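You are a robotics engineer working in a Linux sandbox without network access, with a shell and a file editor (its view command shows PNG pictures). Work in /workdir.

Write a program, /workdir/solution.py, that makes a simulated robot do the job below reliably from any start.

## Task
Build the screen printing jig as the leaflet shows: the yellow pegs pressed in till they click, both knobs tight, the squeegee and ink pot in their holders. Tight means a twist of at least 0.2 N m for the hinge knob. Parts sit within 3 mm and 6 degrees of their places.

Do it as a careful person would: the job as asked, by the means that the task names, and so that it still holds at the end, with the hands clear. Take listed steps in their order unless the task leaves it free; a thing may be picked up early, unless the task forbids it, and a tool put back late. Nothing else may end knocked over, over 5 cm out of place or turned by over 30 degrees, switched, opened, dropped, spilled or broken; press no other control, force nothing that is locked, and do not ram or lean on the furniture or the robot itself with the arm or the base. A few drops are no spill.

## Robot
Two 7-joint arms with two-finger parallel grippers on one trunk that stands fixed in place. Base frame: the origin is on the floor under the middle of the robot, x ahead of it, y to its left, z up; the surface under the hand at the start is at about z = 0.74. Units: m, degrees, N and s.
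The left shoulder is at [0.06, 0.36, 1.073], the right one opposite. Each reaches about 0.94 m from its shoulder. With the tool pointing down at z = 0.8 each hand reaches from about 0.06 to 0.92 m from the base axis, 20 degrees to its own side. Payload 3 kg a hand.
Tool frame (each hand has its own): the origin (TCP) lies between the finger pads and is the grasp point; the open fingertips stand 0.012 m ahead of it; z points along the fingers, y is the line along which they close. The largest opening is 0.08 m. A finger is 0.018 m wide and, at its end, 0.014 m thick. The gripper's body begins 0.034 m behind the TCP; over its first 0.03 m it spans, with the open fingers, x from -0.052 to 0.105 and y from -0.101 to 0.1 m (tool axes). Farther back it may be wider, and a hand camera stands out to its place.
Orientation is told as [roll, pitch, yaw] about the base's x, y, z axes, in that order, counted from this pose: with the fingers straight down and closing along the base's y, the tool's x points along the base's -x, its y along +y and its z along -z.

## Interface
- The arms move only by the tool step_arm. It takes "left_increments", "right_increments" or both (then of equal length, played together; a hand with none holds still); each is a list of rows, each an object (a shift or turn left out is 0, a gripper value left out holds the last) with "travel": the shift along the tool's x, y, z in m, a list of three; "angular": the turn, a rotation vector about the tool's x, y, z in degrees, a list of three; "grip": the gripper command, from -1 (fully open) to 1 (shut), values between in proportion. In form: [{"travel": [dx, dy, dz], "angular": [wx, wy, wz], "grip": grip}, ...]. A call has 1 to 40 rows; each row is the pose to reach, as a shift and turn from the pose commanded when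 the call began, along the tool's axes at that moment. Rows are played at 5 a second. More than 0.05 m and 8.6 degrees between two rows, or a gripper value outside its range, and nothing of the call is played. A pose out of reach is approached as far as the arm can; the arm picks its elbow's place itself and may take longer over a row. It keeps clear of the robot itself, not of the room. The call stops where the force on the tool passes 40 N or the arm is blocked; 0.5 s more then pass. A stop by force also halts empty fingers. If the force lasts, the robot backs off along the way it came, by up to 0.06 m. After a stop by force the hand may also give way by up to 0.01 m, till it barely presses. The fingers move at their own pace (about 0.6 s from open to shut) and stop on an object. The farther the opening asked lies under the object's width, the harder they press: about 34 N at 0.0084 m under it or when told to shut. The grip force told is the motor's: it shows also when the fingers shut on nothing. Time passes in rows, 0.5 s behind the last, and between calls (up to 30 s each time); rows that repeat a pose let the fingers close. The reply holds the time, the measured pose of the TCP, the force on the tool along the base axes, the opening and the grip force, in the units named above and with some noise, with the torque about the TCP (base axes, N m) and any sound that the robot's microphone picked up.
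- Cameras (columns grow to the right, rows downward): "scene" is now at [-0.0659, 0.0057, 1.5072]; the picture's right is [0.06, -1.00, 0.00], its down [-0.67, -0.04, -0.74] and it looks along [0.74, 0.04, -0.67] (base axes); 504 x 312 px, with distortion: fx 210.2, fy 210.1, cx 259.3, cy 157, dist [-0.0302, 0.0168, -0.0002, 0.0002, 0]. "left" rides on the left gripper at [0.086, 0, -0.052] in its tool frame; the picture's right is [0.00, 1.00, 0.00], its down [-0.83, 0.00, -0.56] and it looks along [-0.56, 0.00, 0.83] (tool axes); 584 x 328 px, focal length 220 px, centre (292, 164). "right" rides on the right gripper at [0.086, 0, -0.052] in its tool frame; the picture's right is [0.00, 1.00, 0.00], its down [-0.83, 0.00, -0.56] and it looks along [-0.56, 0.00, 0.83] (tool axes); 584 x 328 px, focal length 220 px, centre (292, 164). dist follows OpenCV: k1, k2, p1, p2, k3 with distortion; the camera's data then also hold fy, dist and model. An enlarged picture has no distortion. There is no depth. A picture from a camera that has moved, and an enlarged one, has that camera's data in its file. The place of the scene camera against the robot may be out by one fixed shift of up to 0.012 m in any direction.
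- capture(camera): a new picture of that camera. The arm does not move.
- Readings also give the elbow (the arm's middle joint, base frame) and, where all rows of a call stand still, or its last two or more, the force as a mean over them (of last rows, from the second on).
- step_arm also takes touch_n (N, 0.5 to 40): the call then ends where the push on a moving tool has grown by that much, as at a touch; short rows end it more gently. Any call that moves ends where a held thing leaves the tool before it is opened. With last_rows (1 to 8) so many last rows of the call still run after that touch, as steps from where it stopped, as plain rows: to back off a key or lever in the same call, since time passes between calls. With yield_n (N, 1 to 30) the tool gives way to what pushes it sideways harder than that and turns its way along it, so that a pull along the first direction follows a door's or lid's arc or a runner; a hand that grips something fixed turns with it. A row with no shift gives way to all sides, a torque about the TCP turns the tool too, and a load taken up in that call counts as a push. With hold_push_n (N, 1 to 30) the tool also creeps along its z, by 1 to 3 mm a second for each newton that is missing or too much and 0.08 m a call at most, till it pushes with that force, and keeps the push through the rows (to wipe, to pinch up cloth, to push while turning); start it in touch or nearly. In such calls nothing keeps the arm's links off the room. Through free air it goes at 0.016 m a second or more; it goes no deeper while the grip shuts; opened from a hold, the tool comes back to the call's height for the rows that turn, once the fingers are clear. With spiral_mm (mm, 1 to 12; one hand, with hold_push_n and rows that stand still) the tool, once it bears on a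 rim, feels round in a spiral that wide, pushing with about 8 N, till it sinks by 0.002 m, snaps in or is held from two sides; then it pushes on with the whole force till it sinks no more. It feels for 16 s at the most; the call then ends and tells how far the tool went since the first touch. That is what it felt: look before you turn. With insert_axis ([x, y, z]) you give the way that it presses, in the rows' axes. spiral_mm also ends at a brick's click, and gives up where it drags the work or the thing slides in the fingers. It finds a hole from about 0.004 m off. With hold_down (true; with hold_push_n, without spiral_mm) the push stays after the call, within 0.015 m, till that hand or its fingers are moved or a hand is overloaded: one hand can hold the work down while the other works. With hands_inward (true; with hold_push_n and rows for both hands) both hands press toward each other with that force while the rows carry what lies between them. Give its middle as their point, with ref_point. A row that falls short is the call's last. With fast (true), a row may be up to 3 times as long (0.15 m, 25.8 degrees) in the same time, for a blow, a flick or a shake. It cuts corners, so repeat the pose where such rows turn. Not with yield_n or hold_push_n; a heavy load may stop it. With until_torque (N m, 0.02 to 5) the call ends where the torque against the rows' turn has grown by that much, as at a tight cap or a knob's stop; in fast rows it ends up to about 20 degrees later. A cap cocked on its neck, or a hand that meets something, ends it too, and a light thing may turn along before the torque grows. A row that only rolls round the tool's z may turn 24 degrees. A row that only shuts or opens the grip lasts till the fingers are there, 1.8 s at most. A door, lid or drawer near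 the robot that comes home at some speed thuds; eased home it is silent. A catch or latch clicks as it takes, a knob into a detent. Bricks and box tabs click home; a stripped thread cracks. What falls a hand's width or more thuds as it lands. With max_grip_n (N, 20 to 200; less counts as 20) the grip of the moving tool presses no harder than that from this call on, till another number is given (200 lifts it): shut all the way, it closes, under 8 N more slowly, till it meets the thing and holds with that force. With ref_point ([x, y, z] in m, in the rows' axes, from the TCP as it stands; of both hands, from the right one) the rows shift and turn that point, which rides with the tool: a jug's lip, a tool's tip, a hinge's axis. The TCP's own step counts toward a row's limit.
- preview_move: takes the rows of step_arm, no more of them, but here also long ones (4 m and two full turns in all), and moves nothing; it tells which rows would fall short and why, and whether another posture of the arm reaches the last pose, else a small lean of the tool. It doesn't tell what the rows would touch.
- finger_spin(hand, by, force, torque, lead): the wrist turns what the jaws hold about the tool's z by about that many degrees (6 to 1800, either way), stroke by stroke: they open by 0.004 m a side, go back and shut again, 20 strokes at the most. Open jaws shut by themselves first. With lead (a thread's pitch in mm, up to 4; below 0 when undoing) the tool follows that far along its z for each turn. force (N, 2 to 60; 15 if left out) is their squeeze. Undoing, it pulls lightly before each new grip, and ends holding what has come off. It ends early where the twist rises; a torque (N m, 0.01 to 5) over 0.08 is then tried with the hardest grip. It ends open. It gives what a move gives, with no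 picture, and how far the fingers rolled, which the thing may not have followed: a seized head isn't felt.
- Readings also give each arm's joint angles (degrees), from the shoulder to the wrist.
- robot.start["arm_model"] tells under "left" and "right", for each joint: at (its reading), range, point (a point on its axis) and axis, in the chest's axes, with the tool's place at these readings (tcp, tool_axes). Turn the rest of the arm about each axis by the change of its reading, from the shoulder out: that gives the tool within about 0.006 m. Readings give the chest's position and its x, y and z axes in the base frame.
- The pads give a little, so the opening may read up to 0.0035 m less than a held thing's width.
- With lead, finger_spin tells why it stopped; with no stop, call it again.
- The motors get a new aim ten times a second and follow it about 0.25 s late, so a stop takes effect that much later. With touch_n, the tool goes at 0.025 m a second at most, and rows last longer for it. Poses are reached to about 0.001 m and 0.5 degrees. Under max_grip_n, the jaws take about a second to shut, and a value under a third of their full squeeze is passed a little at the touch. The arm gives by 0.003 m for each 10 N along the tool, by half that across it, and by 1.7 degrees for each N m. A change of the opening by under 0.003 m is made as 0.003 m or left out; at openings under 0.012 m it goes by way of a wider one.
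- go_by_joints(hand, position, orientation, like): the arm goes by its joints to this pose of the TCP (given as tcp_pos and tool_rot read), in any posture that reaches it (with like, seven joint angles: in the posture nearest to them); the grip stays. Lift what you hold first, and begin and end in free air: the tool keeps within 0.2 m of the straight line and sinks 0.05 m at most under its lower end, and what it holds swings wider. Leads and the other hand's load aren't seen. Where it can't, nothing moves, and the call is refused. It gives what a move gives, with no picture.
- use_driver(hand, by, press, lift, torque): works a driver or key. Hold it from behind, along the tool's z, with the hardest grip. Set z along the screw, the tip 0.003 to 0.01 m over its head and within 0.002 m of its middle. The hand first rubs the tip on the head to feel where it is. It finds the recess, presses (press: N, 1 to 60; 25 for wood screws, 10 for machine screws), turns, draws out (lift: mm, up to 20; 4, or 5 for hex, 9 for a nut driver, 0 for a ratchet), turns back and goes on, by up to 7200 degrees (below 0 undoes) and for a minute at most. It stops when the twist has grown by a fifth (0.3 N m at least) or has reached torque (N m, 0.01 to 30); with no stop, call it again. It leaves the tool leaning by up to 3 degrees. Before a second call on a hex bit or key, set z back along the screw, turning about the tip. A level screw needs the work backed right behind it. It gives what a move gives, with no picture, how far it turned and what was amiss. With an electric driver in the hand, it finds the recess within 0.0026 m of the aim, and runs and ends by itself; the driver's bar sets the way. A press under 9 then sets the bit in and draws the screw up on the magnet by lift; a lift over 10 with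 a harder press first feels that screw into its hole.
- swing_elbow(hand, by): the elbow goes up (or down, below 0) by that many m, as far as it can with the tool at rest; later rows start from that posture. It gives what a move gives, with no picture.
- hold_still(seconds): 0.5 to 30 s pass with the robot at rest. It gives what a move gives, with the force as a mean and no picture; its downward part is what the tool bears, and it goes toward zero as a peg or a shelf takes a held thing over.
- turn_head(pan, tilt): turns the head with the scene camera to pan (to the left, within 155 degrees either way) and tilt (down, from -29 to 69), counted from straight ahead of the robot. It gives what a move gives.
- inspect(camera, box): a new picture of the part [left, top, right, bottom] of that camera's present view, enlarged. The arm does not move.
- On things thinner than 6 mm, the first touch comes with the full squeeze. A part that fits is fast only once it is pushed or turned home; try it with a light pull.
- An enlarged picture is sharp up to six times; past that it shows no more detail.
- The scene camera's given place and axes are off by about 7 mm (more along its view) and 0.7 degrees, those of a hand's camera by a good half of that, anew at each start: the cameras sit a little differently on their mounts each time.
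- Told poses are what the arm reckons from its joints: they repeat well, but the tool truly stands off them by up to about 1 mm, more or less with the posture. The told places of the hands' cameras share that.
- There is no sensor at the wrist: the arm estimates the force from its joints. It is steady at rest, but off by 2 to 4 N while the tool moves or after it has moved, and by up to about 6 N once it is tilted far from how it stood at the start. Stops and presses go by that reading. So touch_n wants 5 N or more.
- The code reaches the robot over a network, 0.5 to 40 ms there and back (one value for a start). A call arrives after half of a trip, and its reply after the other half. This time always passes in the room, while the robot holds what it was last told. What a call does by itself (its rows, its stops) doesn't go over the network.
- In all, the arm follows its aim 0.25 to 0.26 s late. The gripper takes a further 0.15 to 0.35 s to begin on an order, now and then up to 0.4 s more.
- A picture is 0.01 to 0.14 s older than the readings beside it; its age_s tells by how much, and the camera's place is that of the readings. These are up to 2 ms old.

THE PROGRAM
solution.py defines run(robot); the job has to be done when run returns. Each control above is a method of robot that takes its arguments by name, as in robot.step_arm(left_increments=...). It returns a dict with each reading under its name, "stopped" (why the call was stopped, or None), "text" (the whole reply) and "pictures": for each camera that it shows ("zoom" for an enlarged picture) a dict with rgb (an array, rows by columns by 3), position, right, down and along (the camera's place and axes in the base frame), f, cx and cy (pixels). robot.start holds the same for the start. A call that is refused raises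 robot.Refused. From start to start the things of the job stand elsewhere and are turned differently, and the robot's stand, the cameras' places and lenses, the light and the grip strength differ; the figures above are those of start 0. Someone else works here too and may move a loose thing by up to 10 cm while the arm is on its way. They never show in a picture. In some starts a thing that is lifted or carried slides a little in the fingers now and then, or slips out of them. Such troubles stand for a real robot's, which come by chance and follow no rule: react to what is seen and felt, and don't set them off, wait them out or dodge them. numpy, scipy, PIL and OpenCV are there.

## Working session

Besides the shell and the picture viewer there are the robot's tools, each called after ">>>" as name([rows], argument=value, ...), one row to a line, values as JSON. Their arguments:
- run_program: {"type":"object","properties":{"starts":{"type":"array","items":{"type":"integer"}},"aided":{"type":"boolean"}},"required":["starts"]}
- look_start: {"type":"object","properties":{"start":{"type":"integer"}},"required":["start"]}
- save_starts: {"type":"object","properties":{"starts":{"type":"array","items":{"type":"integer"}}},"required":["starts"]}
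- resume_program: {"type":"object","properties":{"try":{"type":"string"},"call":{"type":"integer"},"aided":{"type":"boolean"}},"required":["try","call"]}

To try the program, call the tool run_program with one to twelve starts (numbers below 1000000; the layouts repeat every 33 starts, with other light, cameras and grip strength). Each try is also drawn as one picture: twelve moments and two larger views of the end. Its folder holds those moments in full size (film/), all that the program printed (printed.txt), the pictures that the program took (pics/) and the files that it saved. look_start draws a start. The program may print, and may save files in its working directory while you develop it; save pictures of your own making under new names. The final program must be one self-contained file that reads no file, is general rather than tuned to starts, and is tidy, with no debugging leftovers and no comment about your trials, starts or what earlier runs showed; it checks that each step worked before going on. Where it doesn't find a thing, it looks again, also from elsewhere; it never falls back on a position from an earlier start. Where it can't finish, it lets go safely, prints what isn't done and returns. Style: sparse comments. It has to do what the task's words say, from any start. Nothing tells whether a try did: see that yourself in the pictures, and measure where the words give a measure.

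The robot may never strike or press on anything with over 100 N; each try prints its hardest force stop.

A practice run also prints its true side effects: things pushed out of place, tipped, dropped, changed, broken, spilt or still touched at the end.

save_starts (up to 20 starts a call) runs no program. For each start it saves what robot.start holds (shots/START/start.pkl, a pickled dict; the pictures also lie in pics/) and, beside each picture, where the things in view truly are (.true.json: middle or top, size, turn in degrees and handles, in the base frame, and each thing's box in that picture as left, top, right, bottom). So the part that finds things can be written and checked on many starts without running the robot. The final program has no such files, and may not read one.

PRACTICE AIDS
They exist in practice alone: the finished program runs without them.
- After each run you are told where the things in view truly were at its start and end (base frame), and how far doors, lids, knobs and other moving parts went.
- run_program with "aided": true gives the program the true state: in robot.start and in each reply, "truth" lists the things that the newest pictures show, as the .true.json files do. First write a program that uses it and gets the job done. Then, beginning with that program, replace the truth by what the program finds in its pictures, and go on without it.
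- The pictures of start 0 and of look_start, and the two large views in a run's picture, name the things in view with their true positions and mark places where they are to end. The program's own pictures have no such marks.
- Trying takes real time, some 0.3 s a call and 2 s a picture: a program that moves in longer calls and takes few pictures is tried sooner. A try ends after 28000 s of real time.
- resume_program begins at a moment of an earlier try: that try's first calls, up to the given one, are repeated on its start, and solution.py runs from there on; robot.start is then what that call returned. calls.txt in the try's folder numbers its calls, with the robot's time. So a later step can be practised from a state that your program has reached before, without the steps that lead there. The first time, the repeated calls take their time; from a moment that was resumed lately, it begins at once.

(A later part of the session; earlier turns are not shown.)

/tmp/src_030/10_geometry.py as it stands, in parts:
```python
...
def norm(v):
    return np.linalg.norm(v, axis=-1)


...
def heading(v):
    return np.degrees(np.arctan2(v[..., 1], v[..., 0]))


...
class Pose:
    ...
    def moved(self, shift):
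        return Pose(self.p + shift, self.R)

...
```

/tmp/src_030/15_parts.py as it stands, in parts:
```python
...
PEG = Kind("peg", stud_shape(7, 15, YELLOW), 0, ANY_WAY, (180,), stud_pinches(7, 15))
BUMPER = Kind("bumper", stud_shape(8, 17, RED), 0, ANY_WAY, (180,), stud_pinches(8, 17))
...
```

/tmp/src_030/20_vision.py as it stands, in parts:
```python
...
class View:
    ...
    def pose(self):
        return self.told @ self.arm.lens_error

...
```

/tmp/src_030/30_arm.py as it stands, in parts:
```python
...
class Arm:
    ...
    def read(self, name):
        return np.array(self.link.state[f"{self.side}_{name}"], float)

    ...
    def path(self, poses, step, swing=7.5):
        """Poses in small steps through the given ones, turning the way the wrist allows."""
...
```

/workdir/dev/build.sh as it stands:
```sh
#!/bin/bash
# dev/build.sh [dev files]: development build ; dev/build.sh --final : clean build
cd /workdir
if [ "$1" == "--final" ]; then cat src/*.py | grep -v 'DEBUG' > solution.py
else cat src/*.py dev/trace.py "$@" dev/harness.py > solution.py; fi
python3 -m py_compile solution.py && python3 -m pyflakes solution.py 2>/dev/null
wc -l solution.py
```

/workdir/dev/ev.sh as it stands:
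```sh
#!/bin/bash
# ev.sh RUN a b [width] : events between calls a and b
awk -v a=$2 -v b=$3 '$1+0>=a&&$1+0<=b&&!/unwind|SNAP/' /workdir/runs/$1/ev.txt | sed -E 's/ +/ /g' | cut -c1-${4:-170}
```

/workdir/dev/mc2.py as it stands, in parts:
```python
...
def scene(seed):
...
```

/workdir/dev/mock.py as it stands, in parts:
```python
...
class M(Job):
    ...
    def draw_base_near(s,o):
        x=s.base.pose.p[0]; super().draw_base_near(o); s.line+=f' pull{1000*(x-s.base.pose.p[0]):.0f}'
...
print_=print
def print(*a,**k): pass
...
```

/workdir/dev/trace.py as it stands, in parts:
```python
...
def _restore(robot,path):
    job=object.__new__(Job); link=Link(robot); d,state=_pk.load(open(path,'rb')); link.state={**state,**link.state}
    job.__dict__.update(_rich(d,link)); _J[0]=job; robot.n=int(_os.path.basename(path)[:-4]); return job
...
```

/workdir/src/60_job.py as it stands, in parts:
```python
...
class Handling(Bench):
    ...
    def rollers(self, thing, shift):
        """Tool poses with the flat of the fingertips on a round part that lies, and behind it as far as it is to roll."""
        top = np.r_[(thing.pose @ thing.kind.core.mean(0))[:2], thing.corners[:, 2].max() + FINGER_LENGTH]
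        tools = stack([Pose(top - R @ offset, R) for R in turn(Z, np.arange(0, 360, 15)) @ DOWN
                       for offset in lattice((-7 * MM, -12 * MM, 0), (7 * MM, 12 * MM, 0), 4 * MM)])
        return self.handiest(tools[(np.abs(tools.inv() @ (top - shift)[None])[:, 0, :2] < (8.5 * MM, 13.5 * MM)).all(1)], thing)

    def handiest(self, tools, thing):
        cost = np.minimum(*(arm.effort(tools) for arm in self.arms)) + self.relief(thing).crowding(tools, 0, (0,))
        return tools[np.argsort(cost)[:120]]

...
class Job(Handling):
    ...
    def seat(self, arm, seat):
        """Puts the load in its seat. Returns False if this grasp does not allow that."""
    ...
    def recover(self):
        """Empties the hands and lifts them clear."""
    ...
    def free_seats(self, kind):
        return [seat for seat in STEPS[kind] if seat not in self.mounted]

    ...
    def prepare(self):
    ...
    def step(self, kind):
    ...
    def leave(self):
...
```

View /tmp/m.png

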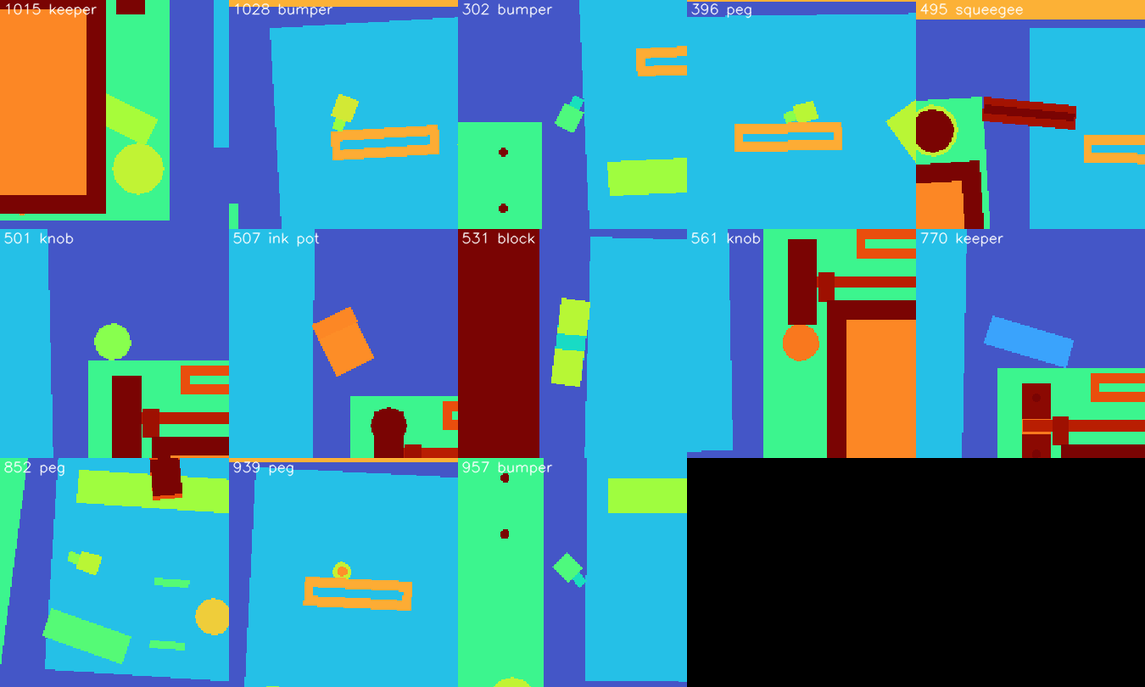

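```bash
cd /workdir && pkill -f dev/mc2.py; export OMP_NUM_THREADS=1 OPENBLAS_NUM_THREADS=1; cat > /tmp/d852.py <<'EOF'
import sys
_k=__name__; __name__='m'; exec(open('dev/mc2.py').read()); __name__=_k
r,j,t,what=scene(852); seat=j.free_seats(t.kind)[0]
print_(what,j.base.pose.p,heading(j.base.pose.R[:,0]),j.base.pose@seat.pose.p,[norm((j.base.pose@seat.pose.p-a.shoulder)[:2]) for a in j.arms])
j.draw_base_near(0); print_(j.base.pose.p)
try: j.step(PEG)
except Exception as e: print_('FAILED',e)
print_(j.line)
EOF
timeout 400 python3 /tmp/d852.py & timeout 560 python3 dev/mock.py 0 1 4 12 | cut -c1-330; wait
```

```text
peg z0.748 up0 at keeper [ 0.767 -0.1    0.755] 82.31215143472465 [ 0.756 -0.188  0.746] [np.float64(0.716615502012721), np.float64(0.8853430381542018)]
[ 0.707 -0.1    0.755]
 pull60 peg:ROOM(roll) peg:RH6w7
0 1028s/304/cpu38/179MB  pull66 peg:R peg:RD6w14 peg:RH4w7 peg:RD9w24 peg:RH4w7 bump:R plat:R shim:L shim:R bloc:L bloc:R scre:L keep:L keep:R knob:L knob:R ink :L sque:RH3w72(push) ['r load hits tray@pick<work_on', 'l load hits leaflet@pick<work_on']
1 1060s/312/cpu31/198MB  pull66 peg:R peg:RH4w7 peg:RD8w14 peg:RH4w7 bump:R plat:ROOM(drag) plat:R shim:LD7w66 shim:R shim:L bloc:L bloc:R scre:L keep:L keep:R knob:L knob:R ink :L sque:RH4w72(push) ['r load hits tray@pick<work_on']
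4 1077s/317/cpu38/198MB  pull84 peg:R peg:RH4w7 peg:RD7w24 peg:RH4w7 bump:R pull16 plat:R5w56 shim:L5w66 shim:R bloc:L bloc:R scre:L keep:L keep:R knob:R knob:R ink :R sque:RD8w72 sque:LH(push) ['r load hits tray@pick<work_on']
12 1075s/316/cpu32/239MB  pull66 peg:RH4w7 peg:RH5w7 peg:ROOM(push) peg:RD9w14 peg:RH4w7 bump:R plat:RD6w56 plat:R shim:L shim:R bloc:L bloc:R scre:L keep:L keep:R knob:L knob:R ink :L sque:R(push) ['r load hits tray@pick<work_on']
```

```bash
cd /workdir && cat > dev/t_short.py <<'EOF'

def _short_build(self):
    self.prepare()
    for kind in (PEG,BUMPER): self.step(kind)
Job.build=_short_build
EOF
dev/build.sh dev/t_short.py
```

```text
2582 solution.py
```

>>> run_program(starts=[30,12], aided=true)

```text
start 30: the program ran to its end; ended at 424 s after 252 calls; force stops 0; side effects: none; picture: runs/031_start30/film.png
truly, at the start (base frame, m): printing jig base middle [0.782, -0.05, 0.771], turned -90.0 degrees; screen bumper middle [0.821, -0.338, 0.761], turned 63.0 degrees; tag platen middle [0.877, -0.44, 0.755], turned -90.0 degrees; hinge shim middle [0.791, 0.36, 0.752], turned 155.0 degrees; hinge block middle [0.677, 0.307, 0.759], turned -90.0 degrees; keeper plate middle [0.698, 0.375, 0.758], turned 42.0 degrees; hinge shim middle [0.7, -0.373, 0.752], turned -55.0 degrees; hinge block middle [0.789, -0.472, 0.759], turned -3.0 degrees; keeper plate middle [0.677, -0.295, 0.759], turned -90.0 degrees; tag screen middle [0.828, 0.177, 0.756], turned -88.0 degrees; tag squeegee middle [0.905, -0.347, 0.775], turned 37.0 degrees; sealed ink pot middle [0.677, 0.135, 0.77], turned -90.0 degrees; register peg middle [0.715, -0.211, 0.755], turned 67.0 degrees; register peg middle [0.823, -0.266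, 0.755], turned -82.0 degrees; register peg middle [0.772, -0.335, 0.763], turned -90.0 degrees; hinge knob middle [0.672, 0.207, 0.757], turned 61.0 degrees
truly, at the end (base frame, m): printing jig base middle [0.702, -0.052, 0.771], turned -89.0 degrees; screen bumper middle [0.594, -0.053, 0.759], turned 41.0 degrees; tag platen middle [0.877, -0.44, 0.755], turned -90.0 degrees; hinge shim middle [0.791, 0.36, 0.752], turned 155.0 degrees; hinge block middle [0.677, 0.307, 0.759], turned -90.0 degrees; keeper plate middle [0.698, 0.375, 0.758], turned 42.0 degrees; hinge shim middle [0.7, -0.373, 0.752], turned -55.0 degrees; hinge block middle [0.789, -0.472, 0.759], turned -3.0 degrees; keeper plate middle [0.677, -0.295, 0.759], turned -90.0 degrees; tag screen middle [0.828, 0.177, 0.756], turned -88.0 degrees; tag squeegee middle [0.905, -0.347, 0.775], turned 37.0 degrees; sealed ink pot middle [0.677, 0.135, 0.77], turned -90.0 degrees; register peg middle [0.614, -0.053, 0.758], turned -58.0 degrees; register peg middle [0.639, -0.015, 0.759], turned -57.0 degrees; register peg middle [0.719, -0.015, 0.758], turned -91.0 degrees; hinge knob middle [0.672, 0.207, 0.757], turned 61.0 degrees
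Not done: 1 platen, 2 shim, 2 block, 1 screen, 2 keeper, 2 knob, 1 ink pot, 1 squeegee.

start 12: the program ran to its end; ended at 498 s after 284 calls; force stops 0; side effects: none; picture: runs/031_start12/film.png
truly, at the start (base frame, m): printing jig base middle [0.732, 0.05, 0.771], turned -90.0 degrees; screen bumper middle [0.722, -0.285, 0.764], turned -90.0 degrees; tag platen middle [0.879, -0.322, 0.755], turned 44.0 degrees; hinge shim middle [0.627, 0.46, 0.76], turned -90.0 degrees; hinge block middle [0.627, 0.407, 0.759], turned -90.0 degrees; keeper plate middle [0.668, 0.308, 0.751], turned 171.0 degrees; hinge shim middle [0.653, -0.393, 0.751], turned -54.0 degrees; hinge block middle [0.627, -0.248, 0.759], turned -90.0 degrees; keeper plate middle [0.624, -0.111, 0.751], turned -138.0 degrees; tag screen middle [0.821, 0.378, 0.756], turned -17.0 degrees; tag squeegee middle [0.812, -0.185, 0.777], turned -90.0 degrees; sealed ink pot middle [0.621, 0.264, 0.77], turned 6.0 degrees; register peg middle [0.763, -0.124, 0.755], turned 151.0 degrees; register peg middle [0.687, -0.168, 0.755], turned -52.0 degrees; register peg middle [0.752, -0.213, 0.755], turned -49.0 degrees; hinge knob middle [0.684, 0.219, 0.757], turned -92.0 degrees
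truly, at the end (base frame, m): printing jig base middle [0.67, 0.051, 0.771], turned -90.0 degrees; screen bumper middle [0.562, 0.052, 0.759], turned -136.0 degrees; tag platen middle [0.879, -0.322, 0.755], turned 44.0 degrees; hinge shim middle [0.627, 0.46, 0.76], turned -90.0 degrees; hinge block middle [0.627, 0.407, 0.759], turned -90.0 degrees; keeper plate middle [0.668, 0.308, 0.751], turned 171.0 degrees; hinge shim middle [0.653, -0.393, 0.751], turned -54.0 degrees; hinge block middle [0.627, -0.248, 0.759], turned -90.0 degrees; keeper plate middle [0.624, -0.111, 0.751], turned -138.0 degrees; tag screen middle [0.821, 0.378, 0.756], turned -17.0 degrees; tag squeegee middle [0.812, -0.185, 0.777], turned -90.0 degrees; sealed ink pot middle [0.621, 0.264, 0.77], turned 6.0 degrees; register peg middle [0.687, 0.088, 0.758], turned -96.0 degrees; register peg middle [0.607, 0.088, 0.758], turned -81.0 degrees; register peg middle [0.581, 0.052, 0.758], turned -149.0 degrees; hinge knob middle [0.684, 0.219, 0.757], turned -92.0 degrees
Not done: 1 platen, 2 shim, 2 block, 1 screen, 2 keeper, 2 knob, 1 ink pot, 1 squeegee.
```

```bash
cd /workdir; dev/ev.sh 031_start30 215 260 200; echo; dev/ev.sh 031_start12 180 225 200
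```

```text
215 t371 = press 31 0.767 True 
215 t371 = insert True off[1.2 -1.2 0.4] 
219 t374 = follow_base base[702.4 -51.1 773.0] y0.7 t0.0 s0.88 e[0.4 0.9 -0.0] 
219 t374 = sits True peg[614.3 -52.0 759.0] y135.7 t2.0 s0.98 e[0.3 1.0 1.0] 
225 t387 = examine bumper[820.6 -337.9 761.2] y1.0 t0.1 s0.94 e[-0.4 0.1 0.2] 
225 t387 > pick bumper[820.6 -337.9 761.2] y1.0 t0.1 s0.94 e[-0.4 0.1 0.2] R seat c0.1 w16 tilt0 at[-0 0 24] z[0.0 0.0 -1.0]
230 t396 = grip w14.4 bumper[820.6 -337.8 761.2] y-156.5 t0.3 s0.90 e[-0.4 0.2 0.2] 
235 t403 = look_in_hand bumper[594.6 -52.3 786.2] y-179.1 t1.9 s0.88 e[0.6 0.7 -0.8] in [-0.9 0.0 24.8][179.8 -0.0 2.6] 
235 t403 = follow_base base[701.9 -51.5 773.0] y0.6 t0.0 s0.78 e[-0.1 0.5 -0.0] 
235 t403 = line_up [593.7 -52.6 770.8] yaw1 tilt2 
246 t415 = press 31 0.768 False 
246 t415 = insert True off[0.1 -0.1 -0.6] 
250 t418 = follow_base base[701.9 -51.7 773.0] y0.6 t0.0 s0.83 e[-0.1 0.3 -0.0] 
250 t418 = sits True bumper[593.9 -52.9 758.8] y-179.4 t0.7 s0.95 e[-0.1 0.1 -0.2] 

184 t319 = examine peg[751.3 -213.6 755.9] y-44.4 t90.0 s0.76 e[1.3 0.4 0.9] 
184 t319 > make_room peg[751.3 -213.6 755.9] y-44.4 t90.0 s0.76 e[1.3 0.4 0.9] seat[-88 0 -9]
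184 t319 > push R [750.9 -250.0 763.4] yaw179 tilt0 [1 63 0] 0.000
194 t351 = examine peg[768.2 -190.1 755.9] y-68.5 t90.0 s0.84 e[1.2 0.9 0.9] 
194 t351 > pick peg[768.2 -190.1 755.9] y-68.5 t90.0 s0.84 e[1.2 0.9 0.9] R set down c7.7 w24 tilt8 at[7 0 12] z[-1.0 -0.1 0.0]
199 t360 = grip w23.0 peg[767.6 -190.3 755.8] y-68.4 t90.1 s0.89 e[0.6 -0.3 0.8] 
201 t363 > set_down R seat[-88 0 -9]
203 t375 = look_in_hand peg[777.8 -285.4 785.7] y36.2 t89.6 s0.62 e[0.8 -0.4 0.7] in [1.0 12.3 6.9][66.0 74.9 -74.9] 
211 t391 = examine peg[778.3 -284.2 755.9] y36.7 t89.9 s0.79 e[1.3 0.8 0.9] 
211 t391 > pick peg[778.3 -284.2 755.9] y36.7 t89.9 s0.79 e[1.3 0.8 0.9] R hand over c3.7 w7 tilt0 at[-7 0 -3] z[1.0 0.0 0.0]
216 t401 = grip w5.8 peg[777.6 -284.2 755.8] y36.6 t90.3 s0.74 e[0.6 -0.2 0.8] 
218 t404 > hand_over R seat[-88 0 -9]
219 t404 = look_in_hand peg[777.2 -284.0 781.2] y36.7 t90.3 s0.21 e[0.2 -0.0 1.2] in [-2.4 0.0 6.9][-0.0 -90.0 0.0] 
220 t404 = meeting [673.3 0.0 830.6] yaw90 tilt45 
222 t407 = look_in_hand peg[674.3 14.4 838.1] y89.9 t44.7 s0.30 e[1.3 -0.6 1.1] in [-2.4 0.0 6.9][-0.0 -90.0 0.0] 
225 t412 = look_in_hand hidden in [-2.4 0.0 6.9][-0.0 -90.0 0.0] 
```

```bash
cd /workdir && ls runs/031_start30/st | sort -n | tr '\n' ' '; cat > dev/t_res.py <<'EOF'

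def run(robot):
    job=_restore(robot,'/workdir/runs/031_start30/st/220.pkl' if _os.path.exists('/workdir/runs/031_start30/st/220.pkl') else '/workdir/runs/031_start30/st/219.pkl')
    job.recover(); job.step(BUMPER); job.leave()
EOF
dev/build.sh dev/t_res.py; grep -n "SNAP" runs/031_start30/ev.txt | tail -3; cat dev/t_*.py | grep -n "_restore" | head
```

```text
69.pkl 79.pkl 110.pkl 156.pkl 175.pkl 219.pkl 2581 solution.py
58:156 t263 SNAP work_on peg mem316
64:175 t310 SNAP work_on peg mem316
82:219 t374 SNAP work_on bumper mem316
43:    job=_restore(robot,'/workdir/runs/031_start30/st/220.pkl' if _os.path.exists('/workdir/runs/031_start30/st/220.pkl') else '/workdir/runs/031_start30/st/219.pkl')
```

>>> resume_program(try="030_start30", call=229, aided=true)

```text
start 30: the program ran to its end; ended at 597 s after 109 calls; force stops 0; side effects: none; picture: runs/032_start30/film.png
truly, at the start (base frame, m): printing jig base middle [0.782, -0.05, 0.771], turned -90.0 degrees; screen bumper middle [0.821, -0.338, 0.761], turned 63.0 degrees; tag platen middle [0.877, -0.44, 0.755], turned -90.0 degrees; hinge shim middle [0.791, 0.36, 0.752], turned 155.0 degrees; hinge block middle [0.677, 0.307, 0.759], turned -90.0 degrees; keeper plate middle [0.698, 0.375, 0.758], turned 42.0 degrees; hinge shim middle [0.7, -0.373, 0.752], turned -55.0 degrees; hinge block middle [0.789, -0.472, 0.759], turned -3.0 degrees; keeper plate middle [0.677, -0.295, 0.759], turned -90.0 degrees; tag screen middle [0.828, 0.177, 0.756], turned -88.0 degrees; tag squeegee middle [0.905, -0.347, 0.775], turned 37.0 degrees; sealed ink pot middle [0.677, 0.135, 0.77], turned -90.0 degrees; register peg middle [0.715, -0.211, 0.755], turned 67.0 degrees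; register peg middle [0.823, -0.266, 0.755], turned -82.0 degrees; register peg middle [0.772, -0.335, 0.763], turned -90.0 degrees; hinge knob middle [0.672, 0.207, 0.757], turned 61.0 degrees
truly, at the end (base frame, m): printing jig base middle [0.7, -0.052, 0.771], turned -90.0 degrees; screen bumper middle [0.592, -0.053, 0.759], turned -33.0 degrees; tag platen middle [0.877, -0.44, 0.755], turned -90.0 degrees; hinge shim middle [0.791, 0.36, 0.752], turned 155.0 degrees; hinge block middle [0.677, 0.307, 0.759], turned -90.0 degrees; keeper plate middle [0.698, 0.375, 0.758], turned 42.0 degrees; hinge shim middle [0.7, -0.373, 0.752], turned -55.0 degrees; hinge block middle [0.789, -0.472, 0.759], turned -3.0 degrees; keeper plate middle [0.677, -0.295, 0.759], turned -90.0 degrees; tag screen middle [0.828, 0.177, 0.756], turned -88.0 degrees; tag squeegee middle [0.905, -0.348, 0.775], turned 37.0 degrees; sealed ink pot middle [0.677, 0.135, 0.77], turned -90.0 degrees; register peg middle [0.611, -0.052, 0.759], turned -48.0 degrees; register peg middle [0.637, -0.016, 0.758], turned -57.0 degrees; register peg middle [0.717, -0.015, 0.758], turned -93.0 degrees; hinge knob middle [0.672, 0.207, 0.757], turned 61.0 degrees
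Setback: the bumper has gone from its place.
Not done: 1 platen, 2 shim, 2 block, 1 screen, 2 keeper, 2 knob, 1 ink pot, 1 squeegee.
```

```bash
cd /workdir; dev/ev.sh 032_start30 0 400 190
```

```text
219 t414 > recover 
221 t415 = follow_base base[699.4 -51.7 773.0] y0.3 t0.0 s0.88 e[-0.6 0.3 -0.0] 
231 t433 = examine 
231 t433 > recover 
233 t436 = follow_base base[699.2 -51.7 773.0] y0.3 t0.0 s0.86 e[-0.8 0.3 -0.0] 
233 t436 > search bumper [820 -338 761]
247 t449 = examine bumper[839.2 -268.3 756.2] y71.0 t90.0 s0.80 e[0.2 0.7 0.2] 
247 t449 > make_room bumper[839.2 -268.3 756.2] y71.0 t90.0 s0.80 e[0.2 0.7 0.2] seat[-108 0 -9]
247 t449 > push R [841.4 -231.2 766.1] yaw-19 tilt15 [-21 -60 0] 0.000
256 t473 = examine bumper[840.1 -307.2 756.2] y120.4 t89.8 s0.87 e[0.1 0.8 0.2] 
256 t473 > make_room bumper[840.1 -307.2 756.2] y120.4 t89.8 s0.87 e[0.1 0.8 0.2] seat[-108 0 -9]
256 t473 > push R [834.9 -269.0 764.0] yaw0 tilt5 [0 -63 0] 0.000
265 t497 = examine bumper[833.8 -365.9 756.2] y90.4 t89.9 s0.87 e[-0.2 0.1 0.2] 
265 t497 > pick bumper[833.8 -365.9 756.2] y90.4 t89.9 s0.87 e[-0.2 0.1 0.2] R set down c7.5 w26 tilt8 at[-7 0 13] z[1.0 -0.1 0.0]
270 t507 = grip w24.0 bumper[833.9 -365.7 756.2] y90.4 t90.1 s0.98 e[-0.1 0.3 0.2] 
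272 t510 > set_down R seat[-108 0 -9]
274 t520 = look_in_hand bumper[825.8 -364.8 785.9] y36.0 t90.1 s1.00 e[-0.2 0.2 -0.1] in [0.5 -12.8 6.5][-72.4 -63.8 -63.6] 
282 t534 = examine bumper[826.1 -364.6 756.2] y36.3 t89.9 s0.83 e[0.1 0.4 0.2] 
282 t534 > pick bumper[826.1 -364.6 756.2] y36.3 t89.9 s0.83 e[0.1 0.4 0.2] R hand over c3.5 w7 tilt0 at[-7 0 -2] z[1.0 0.0 0.0]
287 t542 = grip w5.3 bumper[825.9 -364.5 756.1] y36.3 t90.4 s0.87 e[-0.1 0.5 0.1] 
289 t544 > hand_over R seat[-108 0 -9]
290 t544 = look_in_hand bumper[825.4 -364.0 781.5] y36.4 t90.4 s0.22 e[-0.6 1.0 -0.5] in [-2.0 -0.0 7.3][0.0 -90.0 0.0] 
291 t544 = meeting [680.0 0.0 830.0] yaw70 tilt45 
293 t548 = look_in_hand bumper[686.9 14.0 837.3] y70.3 t44.8 s0.31 e[-1.1 -0.0 0.3] in [-2.0 -0.0 7.3][0.0 -90.0 0.0] 
296 t554 = look_in_hand bumper[686.8 14.1 837.3] y70.3 t44.8 s0.32 e[-1.2 0.1 -0.7] in [-2.0 -0.0 7.3][0.0 -90.0 0.0] 
298 t559 = grip w13.9 bumper[825.9 -364.5 756.1] y36.3 t90.4 s0.87 
307 t573 = look_in_hand bumper[592.2 -52.1 786.2] y0.5 t2.7 s0.82 e[0.2 -0.1 0.2] in [-0.7 0.3 23.7][0.0 177.5 -0.1] 
307 t573 = follow_base base[700.4 -51.5 773.0] y0.3 t0.0 s0.77 e[0.4 0.5 -0.0] 
307 t573 = line_up [592.7 -52.3 769.7] yaw0 tilt2 
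322 t588 = press 31 0.767 False 
322 t588 = insert True off[0.7 -0.5 -0.1] 
326 t591 = follow_base base[700.4 -51.3 773.0] y0.3 t0.0 s0.76 e[0.4 0.7 -0.0] 
326 t591 = sits True bumper[592.6 -52.0 759.7] y0.2 t0.3 s0.96 e[0.6 1.0 0.7] 
```

```bash
cd /workdir && cat > dev/t_res.py <<'EOF'

_pushers=Handling.pushers
Handling.pushers=lambda s,*a: _pushers(s,*a)[:2].moved(X*0.4)
def run(robot):
    job=_restore(robot,'/workdir/runs/031_start30/st/219.pkl')
    job.recover()
    try: job.step(BUMPER)
    except Setback as e: print('stopped',e)
    job.leave()
EOF
dev/build.sh dev/t_res.py
```

```text
2586 solution.py
```

>>> resume_program(try="030_start30", call=229, aided=true)

```text
start 30: the program ran to its end; ended at 571 s after 101 calls; force stops 0; side effects: none; picture: runs/033_start30/film.png
truly, at the start (base frame, m): printing jig base middle [0.782, -0.05, 0.771], turned -90.0 degrees; screen bumper middle [0.821, -0.338, 0.761], turned 63.0 degrees; tag platen middle [0.877, -0.44, 0.755], turned -90.0 degrees; hinge shim middle [0.791, 0.36, 0.752], turned 155.0 degrees; hinge block middle [0.677, 0.307, 0.759], turned -90.0 degrees; keeper plate middle [0.698, 0.375, 0.758], turned 42.0 degrees; hinge shim middle [0.7, -0.373, 0.752], turned -55.0 degrees; hinge block middle [0.789, -0.472, 0.759], turned -3.0 degrees; keeper plate middle [0.677, -0.295, 0.759], turned -90.0 degrees; tag screen middle [0.828, 0.177, 0.756], turned -88.0 degrees; tag squeegee middle [0.905, -0.347, 0.775], turned 37.0 degrees; sealed ink pot middle [0.677, 0.135, 0.77], turned -90.0 degrees; register peg middle [0.715, -0.211, 0.755], turned 67.0 degrees; register peg middle [0.823, -0.266, 0.755], turned -82.0 degrees; register peg middle [0.772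, -0.335, 0.763], turned -90.0 degrees; hinge knob middle [0.672, 0.207, 0.757], turned 61.0 degrees
truly, at the end (base frame, m): printing jig base middle [0.7, -0.052, 0.771], turned -90.0 degrees; screen bumper middle [0.593, -0.052, 0.759], turned -59.0 degrees; tag platen middle [0.877, -0.44, 0.755], turned -90.0 degrees; hinge shim middle [0.791, 0.36, 0.752], turned 155.0 degrees; hinge block middle [0.677, 0.307, 0.759], turned -90.0 degrees; keeper plate middle [0.698, 0.375, 0.758], turned 42.0 degrees; hinge shim middle [0.7, -0.373, 0.752], turned -55.0 degrees; hinge block middle [0.789, -0.472, 0.759], turned -3.0 degrees; keeper plate middle [0.677, -0.295, 0.759], turned -90.0 degrees; tag screen middle [0.828, 0.177, 0.756], turned -88.0 degrees; tag squeegee middle [0.905, -0.347, 0.775], turned 37.0 degrees; sealed ink pot middle [0.677, 0.135, 0.77], turned -90.0 degrees; register peg middle [0.611, -0.052, 0.759], turned -48.0 degrees; register peg middle [0.637, -0.016, 0.758], turned -57.0 degrees; register peg middle [0.717, -0.015, 0.758], turned -93.0 degrees; hinge knob middle [0.672, 0.207, 0.757], turned 61.0 degrees
Setback: the bumper has gone from its place.
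Not done: 1 platen, 2 shim, 2 block, 1 screen, 2 keeper, 2 knob, 1 ink pot, 1 squeegee.
```

```bash
cd /workdir; dev/ev.sh 033_start30 240 290 190
```

```text
247 t449 = examine bumper[839.1 -268.3 756.2] y71.0 t90.0 s0.81 e[0.1 0.7 0.2] 
247 t449 > make_room bumper[839.1 -268.3 756.2] y71.0 t90.0 s0.81 e[0.1 0.7 0.2] seat[-108 0 -9]
247 t449 > drag R [832.9 -260.5 776.2] yaw30 tilt0 [-13 5 0] 0.001
257 t473 = examine bumper[832.4 -266.2 756.2] y72.2 t90.0 s0.82 e[-0.6 0.8 0.2] 
257 t473 > pick bumper[832.4 -266.2 756.2] y72.2 t90.0 s0.82 e[-0.6 0.8 0.2] R set down c7.7 w26 tilt8 at[7 -4 13] z[-1.0 0.1 0.0]
262 t481 = grip w23.8 bumper[832.6 -266.3 756.1] y72.1 t90.0 s0.98 e[-0.4 -0.3 0.1] 
264 t484 > set_down R seat[-108 0 -9]
266 t494 = look_in_hand bumper[826.0 -364.7 786.4] y36.0 t90.4 s1.00 e[-0.0 0.3 0.4] in [-3.0 -12.9 7.0][-65.4 74.4 74.9] 
274 t509 = examine bumper[826.3 -364.9 756.2] y36.5 t89.9 s0.82 e[-0.7 0.1 0.2] 
274 t509 > pick bumper[826.3 -364.9 756.2] y36.5 t89.9 s0.82 e[-0.7 0.1 0.2] R hand over c3.5 w7 tilt0 at[-7 0 -2] z[1.0 0.0 0.0]
279 t517 = grip w5.3 bumper[826.5 -364.8 756.1] y36.5 t90.5 s0.87 e[-0.5 1.2 0.1] 
281 t519 > hand_over R seat[-108 0 -9]
282 t519 = look_in_hand bumper[826.3 -364.7 782.3] y36.6 t90.5 s0.23 e[0.3 0.3 0.3] in [-2.6 -0.0 6.7][0.0 -89.7 -0.0] 
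283 t519 = meeting [680.0 0.0 830.0] yaw70 tilt45 
285 t523 = look_in_hand bumper[687.1 15.2 836.8] y69.9 t45.4 s0.30 e[-0.9 0.2 0.8] in [-2.6 -0.0 6.7][0.0 -89.7 -0.0] 
288 t528 = look_in_hand bumper[686.8 15.2 836.9] y69.9 t45.4 s0.33 e[-1.2 0.2 -0.1] in [-2.6 -0.0 6.7][0.0 -89.7 -0.0] 
290 t534 = grip w14.2 bumper[826.5 -364.8 756.1] y36.5 t90.5 s0.87 
```

```bash
cd /workdir && dev/build.sh --final && cp solution.py /tmp/final_v3.py && rm -rf /tmp/src_034 && cp -r src /tmp/src_034 && grep -nE "DEBUG|open\(|pickle|truth|_restore|LOG" solution.py; awk 'length>140' solution.py | wc -l
```

```text
2409 solution.py
0
```

>>> run_program(starts=[53,54,55,56,57,58,59])

```text
start 53: the program ran to its end; ended at 1382 s after 606 calls; force stops 0; side effects: none; picture: runs/034_start53/film.png
truly, at the start (base frame, m): printing jig base middle [0.732, -0.1, 0.771], turned -90.0 degrees; screen bumper middle [0.72, -0.429, 0.764], turned -88.0 degrees; tag platen middle [0.784, -0.471, 0.755], turned 9.0 degrees; hinge shim middle [0.627, 0.31, 0.76], turned -90.0 degrees; hinge block middle [0.627, 0.257, 0.759], turned -90.0 degrees; keeper plate middle [0.627, 0.204, 0.759], turned -90.0 degrees; hinge shim middle [0.649, -0.512, 0.752], turned 53.0 degrees; hinge block middle [0.624, -0.395, 0.759], turned -88.0 degrees; keeper plate middle [0.622, -0.342, 0.759], turned -88.0 degrees; tag screen middle [0.818, 0.195, 0.756], turned -170.0 degrees; tag squeegee middle [0.854, -0.338, 0.775], turned 127.0 degrees; sealed ink pot middle [0.644, 0.068, 0.77], turned -129.0 degrees; register peg middle [0.66, -0.267, 0.755], turned 177.0 degrees; register peg middle [0.669, -0.426, 0.755], turned 79.0 degrees; register peg middle [0.762,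 -0.364, 0.755], turned -103.0 degrees; hinge knob middle [0.641, 0.156, 0.757], turned -21.0 degrees
truly, at the end (base frame, m): printing jig base middle [0.726, -0.098, 0.771], turned -89.0 degrees; screen bumper middle [0.618, -0.1, 0.759], turned -135.0 degrees; hinge shim middle [0.799, -0.01, 0.759], turned -89.0 degrees; hinge block middle [0.799, -0.01, 0.774], turned -89.0 degrees; keeper plate middle [0.799, -0.01, 0.788], turned 92.0 degrees; hinge shim middle [0.804, -0.181, 0.759], turned 91.0 degrees; hinge block middle [0.803, -0.181, 0.774], turned -89.0 degrees; keeper plate middle [0.803, -0.181, 0.788], turned -89.0 degrees; tag screen middle [0.709, -0.099, 0.78], turned -89.0 degrees; tag squeegee middle [0.83, -0.094, 0.784], turned 91.0 degrees; sealed ink pot middle [0.648, -0.19, 0.777], turned -138.0 degrees; register peg middle [0.742, -0.061, 0.758], turned -88.0 degrees; register peg middle [0.638, -0.1, 0.759], turned 149.0 degrees; hinge knob middle [0.821, -0.01, 0.8], turned -48.0 degrees; hinge knob middle [0.825, -0.18, 0.8], turned -112.0 degrees; small yellow t-shirt middle [0.696, 0.508, 0.775], its own corners (two of the hem, then the upper outer ends) [[0.619, 0.501, 0.745], [0.691, 0.511, 0.745], [0.747, 0.407, 0.745], [0.642, 0.583, 0.745]], the middle of its top edge [0.781, 0.484, 0.749], 21% lying open
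The jig is built.

start 54: the program ran to its end; ended at 1353 s after 593 calls; force stops 0; side effects: none; picture: runs/034_start54/film.png
truly, at the start (base frame, m): printing jig base middle [0.782, 0.05, 0.771], turned -90.0 degrees; screen bumper middle [0.777, -0.294, 0.764], turned -88.0 degrees; tag platen middle [0.831, -0.363, 0.755], turned -3.0 degrees; hinge shim middle [0.698, 0.443, 0.758], turned 89.0 degrees; hinge block middle [0.704, 0.302, 0.759], turned 81.0 degrees; keeper plate middle [0.677, 0.354, 0.759], turned -90.0 degrees; hinge shim middle [0.759, -0.385, 0.752], turned -21.0 degrees; hinge block middle [0.679, -0.294, 0.759], turned 27.0 degrees; keeper plate middle [0.679, -0.207, 0.759], turned -88.0 degrees; tag screen middle [0.868, 0.343, 0.756], turned -167.0 degrees; tag squeegee middle [0.854, -0.261, 0.775], turned -15.0 degrees; sealed ink pot middle [0.705, 0.209, 0.77], turned -85.0 degrees; register peg middle [0.773, -0.144, 0.763], turned -88.0 degrees; register peg middle [0.736, -0.269, 0.755], turned 175.0 degrees; register peg middle [0.775, -0.244, 0.763], turned -88.0 degrees; hinge knob middle [0.722, 0.488, 0.757], turned -77.0 degrees
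truly, at the end (base frame, m): printing jig base middle [0.775, 0.042, 0.771], turned -93.0 degrees; screen bumper middle [0.667, 0.048, 0.759], turned -148.0 degrees; tag platen middle [0.752, 0.043, 0.762], turned -94.0 degrees; hinge shim middle [0.855, 0.123, 0.759], turned 87.0 degrees; hinge block middle [0.854, 0.123, 0.774], turned 87.0 degrees; keeper plate middle [0.854, 0.123, 0.788], turned -93.0 degrees; hinge shim middle [0.846, -0.047, 0.759], turned -93.0 degrees; hinge block middle [0.846, -0.047, 0.774], turned -93.0 degrees; keeper plate middle [0.845, -0.047, 0.788], turned -93.0 degrees; tag screen middle [0.758, 0.042, 0.78], turned -93.0 degrees; tag squeegee middle [0.879, 0.037, 0.784], turned -93.0 degrees; sealed ink pot middle [0.689, -0.044, 0.777], turned -114.0 degrees; register peg middle [0.714, 0.082, 0.758], turned -98.0 degrees; register peg middle [0.686, 0.047, 0.759], turned -38.0 degrees; register peg middle [0.794, 0.077, 0.758], turned -94.0 degrees; hinge knob middle [0.876, 0.122, 0.8], turned -131.0 degrees
Setback: the knob is not tight.
The jig is built.

start 55: the program ran to its end; ended at 1369 s after 595 calls; force stops 0; side effects: none; picture: runs/034_start55/film.png
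truly, at the start (base frame, m): printing jig base middle [0.782, -0.1, 0.771], turned -90.0 degrees; screen bumper middle [0.786, -0.471, 0.761], turned 89.0 degrees; tag platen middle [0.905, -0.484, 0.755], turned -61.0 degrees; hinge shim middle [0.699, 0.328, 0.758], turned -106.0 degrees; hinge block middle [0.677, 0.257, 0.759], turned -90.0 degrees; keeper plate middle [0.677, 0.204, 0.759], turned -90.0 degrees; hinge shim middle [0.697, -0.432, 0.758], turned 62.0 degrees; hinge block middle [0.673, -0.512, 0.759], turned -122.0 degrees; keeper plate middle [0.752, -0.53, 0.751], turned -13.0 degrees; tag screen middle [0.863, 0.212, 0.756], turned 7.0 degrees; tag squeegee middle [0.866, -0.271, 0.775], turned -149.0 degrees; sealed ink pot middle [0.721, 0.058, 0.77], turned -5.0 degrees; register peg middle [0.7, -0.269, 0.755], turned 102.0 degrees; register peg middle [0.737, -0.31, 0.755], turned 154.0 degrees; register peg middle [0.74, -0.361, 0.755], turned -25.0 degrees; hinge knob middle [0.712, 0.153, 0.757], turned 155.0 degrees
truly, at the end (base frame, m): printing jig base middle [0.777, -0.097, 0.771], turned -88.0 degrees; screen bumper middle [0.669, -0.1, 0.759], turned 2.0 degrees; tag platen middle [0.754, -0.097, 0.762], turned -88.0 degrees; hinge shim middle [0.849, -0.01, 0.759], turned 91.0 degrees; hinge block middle [0.85, -0.01, 0.774], turned -88.0 degrees; keeper plate middle [0.849, -0.01, 0.788], turned -88.0 degrees; hinge shim middle [0.854, -0.18, 0.759], turned -89.0 degrees; hinge block middle [0.854, -0.18, 0.774], turned -89.0 degrees; keeper plate middle [0.854, -0.18, 0.788], turned -89.0 degrees; tag screen middle [0.76, -0.098, 0.78], turned -89.0 degrees; tag squeegee middle [0.881, -0.094, 0.784], turned -88.0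 degrees; sealed ink pot middle [0.699, -0.19, 0.777], turned -32.0 degrees; register peg middle [0.793, -0.06, 0.759], turned -48.0 degrees; register peg middle [0.688, -0.1, 0.758], turned 171.0 degrees; register peg middle [0.713, -0.062, 0.759], turned -180.0 degrees; hinge knob middle [0.872, -0.01, 0.8], turned 154.0 degrees
The jig is built.

start 56: the program ran to its end; ended at 1414 s after 631 calls; force stops 0; side effects: none; picture: runs/034_start56/film.png
truly, at the start (base frame, m): printing jig base middle [0.782, -0.05, 0.771], turned -90.0 degrees; screen bumper middle [0.782, -0.414, 0.761], turned -3.0 degrees; tag platen middle [0.85, -0.409, 0.755], turned 179.0 degrees; hinge shim middle [0.671, 0.345, 0.76], turned -89.0 degrees; hinge block middle [0.672, 0.292, 0.759], turned -89.0 degrees; keeper plate middle [0.672, 0.239, 0.759], turned -89.0 degrees; hinge shim middle [0.678, -0.36, 0.752], turned -69.0 degrees; hinge block middle [0.671, -0.475, 0.759], turned 129.0 degrees; keeper plate middle [0.677, -0.295, 0.759], turned -90.0 degrees; tag screen middle [0.846, 0.232, 0.756], turned -89.0 degrees; tag squeegee middle [0.925, -0.321, 0.775], turned -65.0 degrees; sealed ink pot middle [0.671, 0.112, 0.77], turned 22.0 degrees; register peg middle [0.699, -0.211, 0.755], turned 64.0 degrees; register peg middle [0.749, -0.435, 0.755], turned -68.0 degrees; register peg middle [0.741, -0.342, 0.755], turned -73.0 degrees; hinge knob middle [0.673, 0.18, 0.757], turned -89.0 degrees
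truly, at the end (base frame, m): printing jig base middle [0.777, -0.045, 0.771], turned -87.0 degrees; screen bumper middle [0.67, -0.05, 0.759], turned 83.0 degrees; tag platen middle [0.755, -0.046, 0.762], turned 93.0 degrees; hinge shim middle [0.849, 0.043, 0.759], turned -88.0 degrees; hinge block middle [0.848, 0.043, 0.774], turned -87.0 degrees; keeper plate middle [0.849, 0.044, 0.788], turned -88.0 degrees; hinge shim middle [0.856, -0.127, 0.759], turned -87.0 degrees; hinge block middle [0.856, -0.126, 0.774], turned 93.0 degrees; keeper plate middle [0.856, -0.126, 0.788], turned -87.0 degrees; tag screen middle [0.76, -0.046, 0.78], turned -87.0 degrees; tag squeegee middle [0.882, -0.04, 0.784], turned -87.0 degrees; sealed ink pot middle [0.701, -0.139, 0.777], turned 2.0 degrees; register peg middle [0.793, -0.008, 0.758], turned -159.0 degrees; hinge knob middle [0.871, 0.044, 0.8], turned -83.0 degrees; hinge knob middle [0.878, -0.126, 0.8], turned 86.0 degrees; small yellow t-shirt middle [0.747, 0.558, 0.775], its own corners (two of the hem, then the upper outer ends) [[0.669, 0.551, 0.745], [0.741, 0.561, 0.745], [0.798, 0.457, 0.745], [0.693, 0.633, 0.745]], the middle of its top edge [0.832, 0.533, 0.749], 21% lying open
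The jig is built.

start 57: the program ran to its end; ended at 1374 s after 624 calls; force stops 0; side effects: none; picture: runs/034_start57/film.png
truly, at the start (base frame, m): printing jig base middle [0.756, -0.054, 0.771], turned -7.0 degrees; screen bumper middle [0.743, -0.31, 0.761], turned 175.0 degrees; tag platen middle [0.847, -0.485, 0.755], turned 83.0 degrees; hinge shim middle [0.627, 0.36, 0.76], turned -90.0 degrees; hinge block middle [0.627, 0.307, 0.759], turned -90.0 degrees; keeper plate middle [0.627, 0.254, 0.759], turned -90.0 degrees; hinge shim middle [0.627, -0.401, 0.76], turned -90.0 degrees; hinge block middle [0.627, -0.348, 0.759], turned -90.0 degrees; keeper plate middle [0.627, -0.295, 0.759], turned -90.0 degrees; tag screen middle [0.801, 0.245, 0.756], turned -90.0 degrees; tag squeegee middle [0.876, -0.332, 0.775], turned 27.0 degrees; sealed ink pot middle [0.722, 0.376, 0.77], turned 55.0 degrees; register peg middle [0.689, -0.21, 0.755], turned 14.0 degrees; register peg middle [0.69, -0.418, 0.755], turned 107.0 degrees; register peg middle [0.747, -0.345, 0.755], turned -118.0 degrees; hinge knob middle [0.671, 0.168, 0.757], turned -120.0 degrees
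truly, at the end (base frame, m): printing jig base middle [0.748, -0.044, 0.771], turned 2.0 degrees; screen bumper middle [0.753, -0.152, 0.759], turned -140.0 degrees; hinge shim middle [0.659, 0.027, 0.759], turned -177.0 degrees; hinge block middle [0.66, 0.028, 0.774], turned -177.0 degrees; keeper plate middle [0.66, 0.028, 0.788], turned -177.0 degrees; hinge shim middle [0.83, 0.035, 0.759], turned 3.0 degrees; hinge block middle [0.83, 0.035, 0.774], turned 3.0 degrees; keeper plate middle [0.829, 0.035, 0.788], turned 3.0 degrees; tag screen middle [0.748, -0.06, 0.78], turned 3.0 degrees; tag squeegee middle [0.742, 0.061, 0.784], turned 3.0 degrees; sealed ink pot middle [0.841, -0.12, 0.777], turned -14.0 degrees; register peg middle [0.711, -0.028, 0.759], turned -92.0 degrees; hinge knob middle [0.829, 0.057, 0.8], turned -128.0 degrees; hinge knob middle [0.659, 0.049, 0.8], turned 126.0 degrees; small yellow t-shirt middle [0.697, 0.558, 0.775], its own corners (two of the hem, then the upper outer ends) [[0.619, 0.551, 0.745], [0.691, 0.561, 0.745], [0.748, 0.457, 0.745], [0.643, 0.633, 0.745]], the middle of its top edge [0.782, 0.533, 0.749], 21% lying open; jig fittings board middle [0.742, -0.345, 0.755], turned -90.0 degrees
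Setback: the platen slipped out.
The jig is built.

start 58: the program ran to its end; ended at 1387 s after 642 calls; force stops 0; side effects: none; picture: runs/034_start58/film.png
truly, at the start (base frame, m): printing jig base middle [0.732, 0.05, 0.771], turned -90.0 degrees; screen bumper middle [0.773, -0.266, 0.761], turned 67.0 degrees; tag platen middle [0.855, -0.379, 0.755], turned 146.0 degrees; hinge shim middle [0.622, 0.455, 0.756], turned -17.0 degrees; hinge block middle [0.632, 0.398, 0.759], turned -87.0 degrees; keeper plate middle [0.656, 0.345, 0.759], turned -116.0 degrees; hinge shim middle [0.702, -0.379, 0.752], turned -77.0 degrees; hinge block middle [0.622, -0.385, 0.759], turned -24.0 degrees; keeper plate middle [0.633, -0.188, 0.759], turned 118.0 degrees; tag screen middle [0.809, 0.347, 0.756], turned -87.0 degrees; tag squeegee middle [0.87, -0.244, 0.775], turned 85.0 degrees; sealed ink pot middle [0.642, 0.226, 0.77], turned -87.0 degrees; register peg middle [0.761, -0.126, 0.755], turned 49.0 degrees; register peg middle [0.657, -0.254, 0.755], turned 41.0 degrees; register peg middle [0.768, -0.221, 0.755], turned 161.0 degrees; hinge knob middle [0.676, 0.481, 0.757], turned 17.0 degrees
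truly, at the end (base frame, m): printing jig base middle [0.727, 0.046, 0.771], turned -92.0 degrees; hinge shim middle [0.805, 0.127, 0.759], turned -92.0 degrees; hinge block middle [0.805, 0.127, 0.774], turned -92.0 degrees; keeper plate middle [0.805, 0.128, 0.788], turned -92.0 degrees; hinge shim middle [0.798, -0.042, 0.759], turned -92.0 degrees; hinge block middle [0.798, -0.042, 0.774], turned -92.0 degrees; keeper plate middle [0.798, -0.043, 0.788], turned 88.0 degrees; tag screen middle [0.711, 0.046, 0.78], turned -92.0 degrees; tag squeegee middle [0.831, 0.042, 0.784], turned 88.0 degrees; sealed ink pot middle [0.643, -0.042, 0.777], turned -117.0 degrees; register peg middle [0.638, 0.049, 0.759], turned -159.0 degrees; hinge knob middle [0.827, 0.127, 0.8], turned -47.0 degrees; hinge knob middle [0.821, -0.043, 0.8], turned -49.0 degrees; small yellow t-shirt middle [0.697, 0.658, 0.775], its own corners (two of the hem, then the upper outer ends) [[0.619, 0.651, 0.745], [0.691, 0.661, 0.745], [0.748, 0.557, 0.745], [0.643, 0.733, 0.745]], the middle of its top edge [0.782, 0.633, 0.749], 21% lying open; screen board middle [0.75, 0.343, 0.748], turned -87.0 degrees; shirt tote middle [0.802, 0.645, 0.77], turned -90.0 degrees
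The jig is built.

start 59: the program ran to its end; ended at 1512 s after 703 calls; force stops 2, the hardest at 40 N; side effects: none; picture: runs/034_start59/film.png
truly, at the start (base frame, m): printing jig base middle [0.782, -0.05, 0.771], turned -90.0 degrees; screen bumper middle [0.82, -0.385, 0.761], turned 126.0 degrees; tag platen middle [0.835, -0.45, 0.755], turned -105.0 degrees; hinge shim middle [0.682, 0.362, 0.76], turned -94.0 degrees; hinge block middle [0.678, 0.309, 0.759], turned -94.0 degrees; keeper plate middle [0.715, 0.263, 0.757], turned -82.0 degrees; hinge shim middle [0.677, -0.401, 0.76], turned -90.0 degrees; hinge block middle [0.677, -0.348, 0.759], turned -90.0 degrees; keeper plate middle [0.677, -0.295, 0.759], turned -90.0 degrees; tag screen middle [0.859, 0.24, 0.756], turned 177.0 degrees; tag squeegee middle [0.893, -0.356, 0.757], turned -156.0 degrees; sealed ink pot middle [0.7, 0.193, 0.77], turned -141.0 degrees; register peg middle [0.698, -0.463, 0.755], turned -161.0 degrees; register peg middle [0.732, -0.389, 0.755], turned -106.0 degrees; register peg middle [0.815, -0.308, 0.755], turned -113.0 degrees; hinge knob middle [0.766, 0.108, 0.757], turned -165.0 degrees
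truly, at the end (base frame, m): printing jig base middle [0.77, -0.057, 0.771], turned -94.0 degrees; screen bumper middle [0.662, -0.049, 0.759], turned 103.0 degrees; tag platen middle [0.747, -0.055, 0.762], turned -94.0 degrees; hinge shim middle [0.851, 0.023, 0.759], turned -94.0 degrees; hinge block middle [0.851, 0.023, 0.774], turned -94.0 degrees; keeper plate middle [0.85, 0.023, 0.788], turned -94.0 degrees; hinge shim middle [0.839, -0.147, 0.759], turned -94.0 degrees; hinge block middle [0.839, -0.147, 0.774], turned -94.0 degrees; keeper plate middle [0.838, -0.147, 0.788], turned -94.0 degrees; tag screen middle [0.754, -0.055, 0.78], turned -94.0 degrees; tag squeegee middle [0.874, -0.064, 0.784], turned -94.0 degrees; sealed ink pot middle [0.683, -0.142, 0.777], turned -167.0 degrees; register peg middle [0.709, -0.016, 0.758], turned -53.0 degrees; register peg middle [0.681, -0.051, 0.759], turned 20.0 degrees; hinge knob middle [0.872, 0.021, 0.8], turned -177.0 degrees; hinge knob middle [0.861, -0.149, 0.8], turned 174.0 degrees
Setback: the peg slipped out.
Setback: the base is not back in its place.
The jig is built.
```

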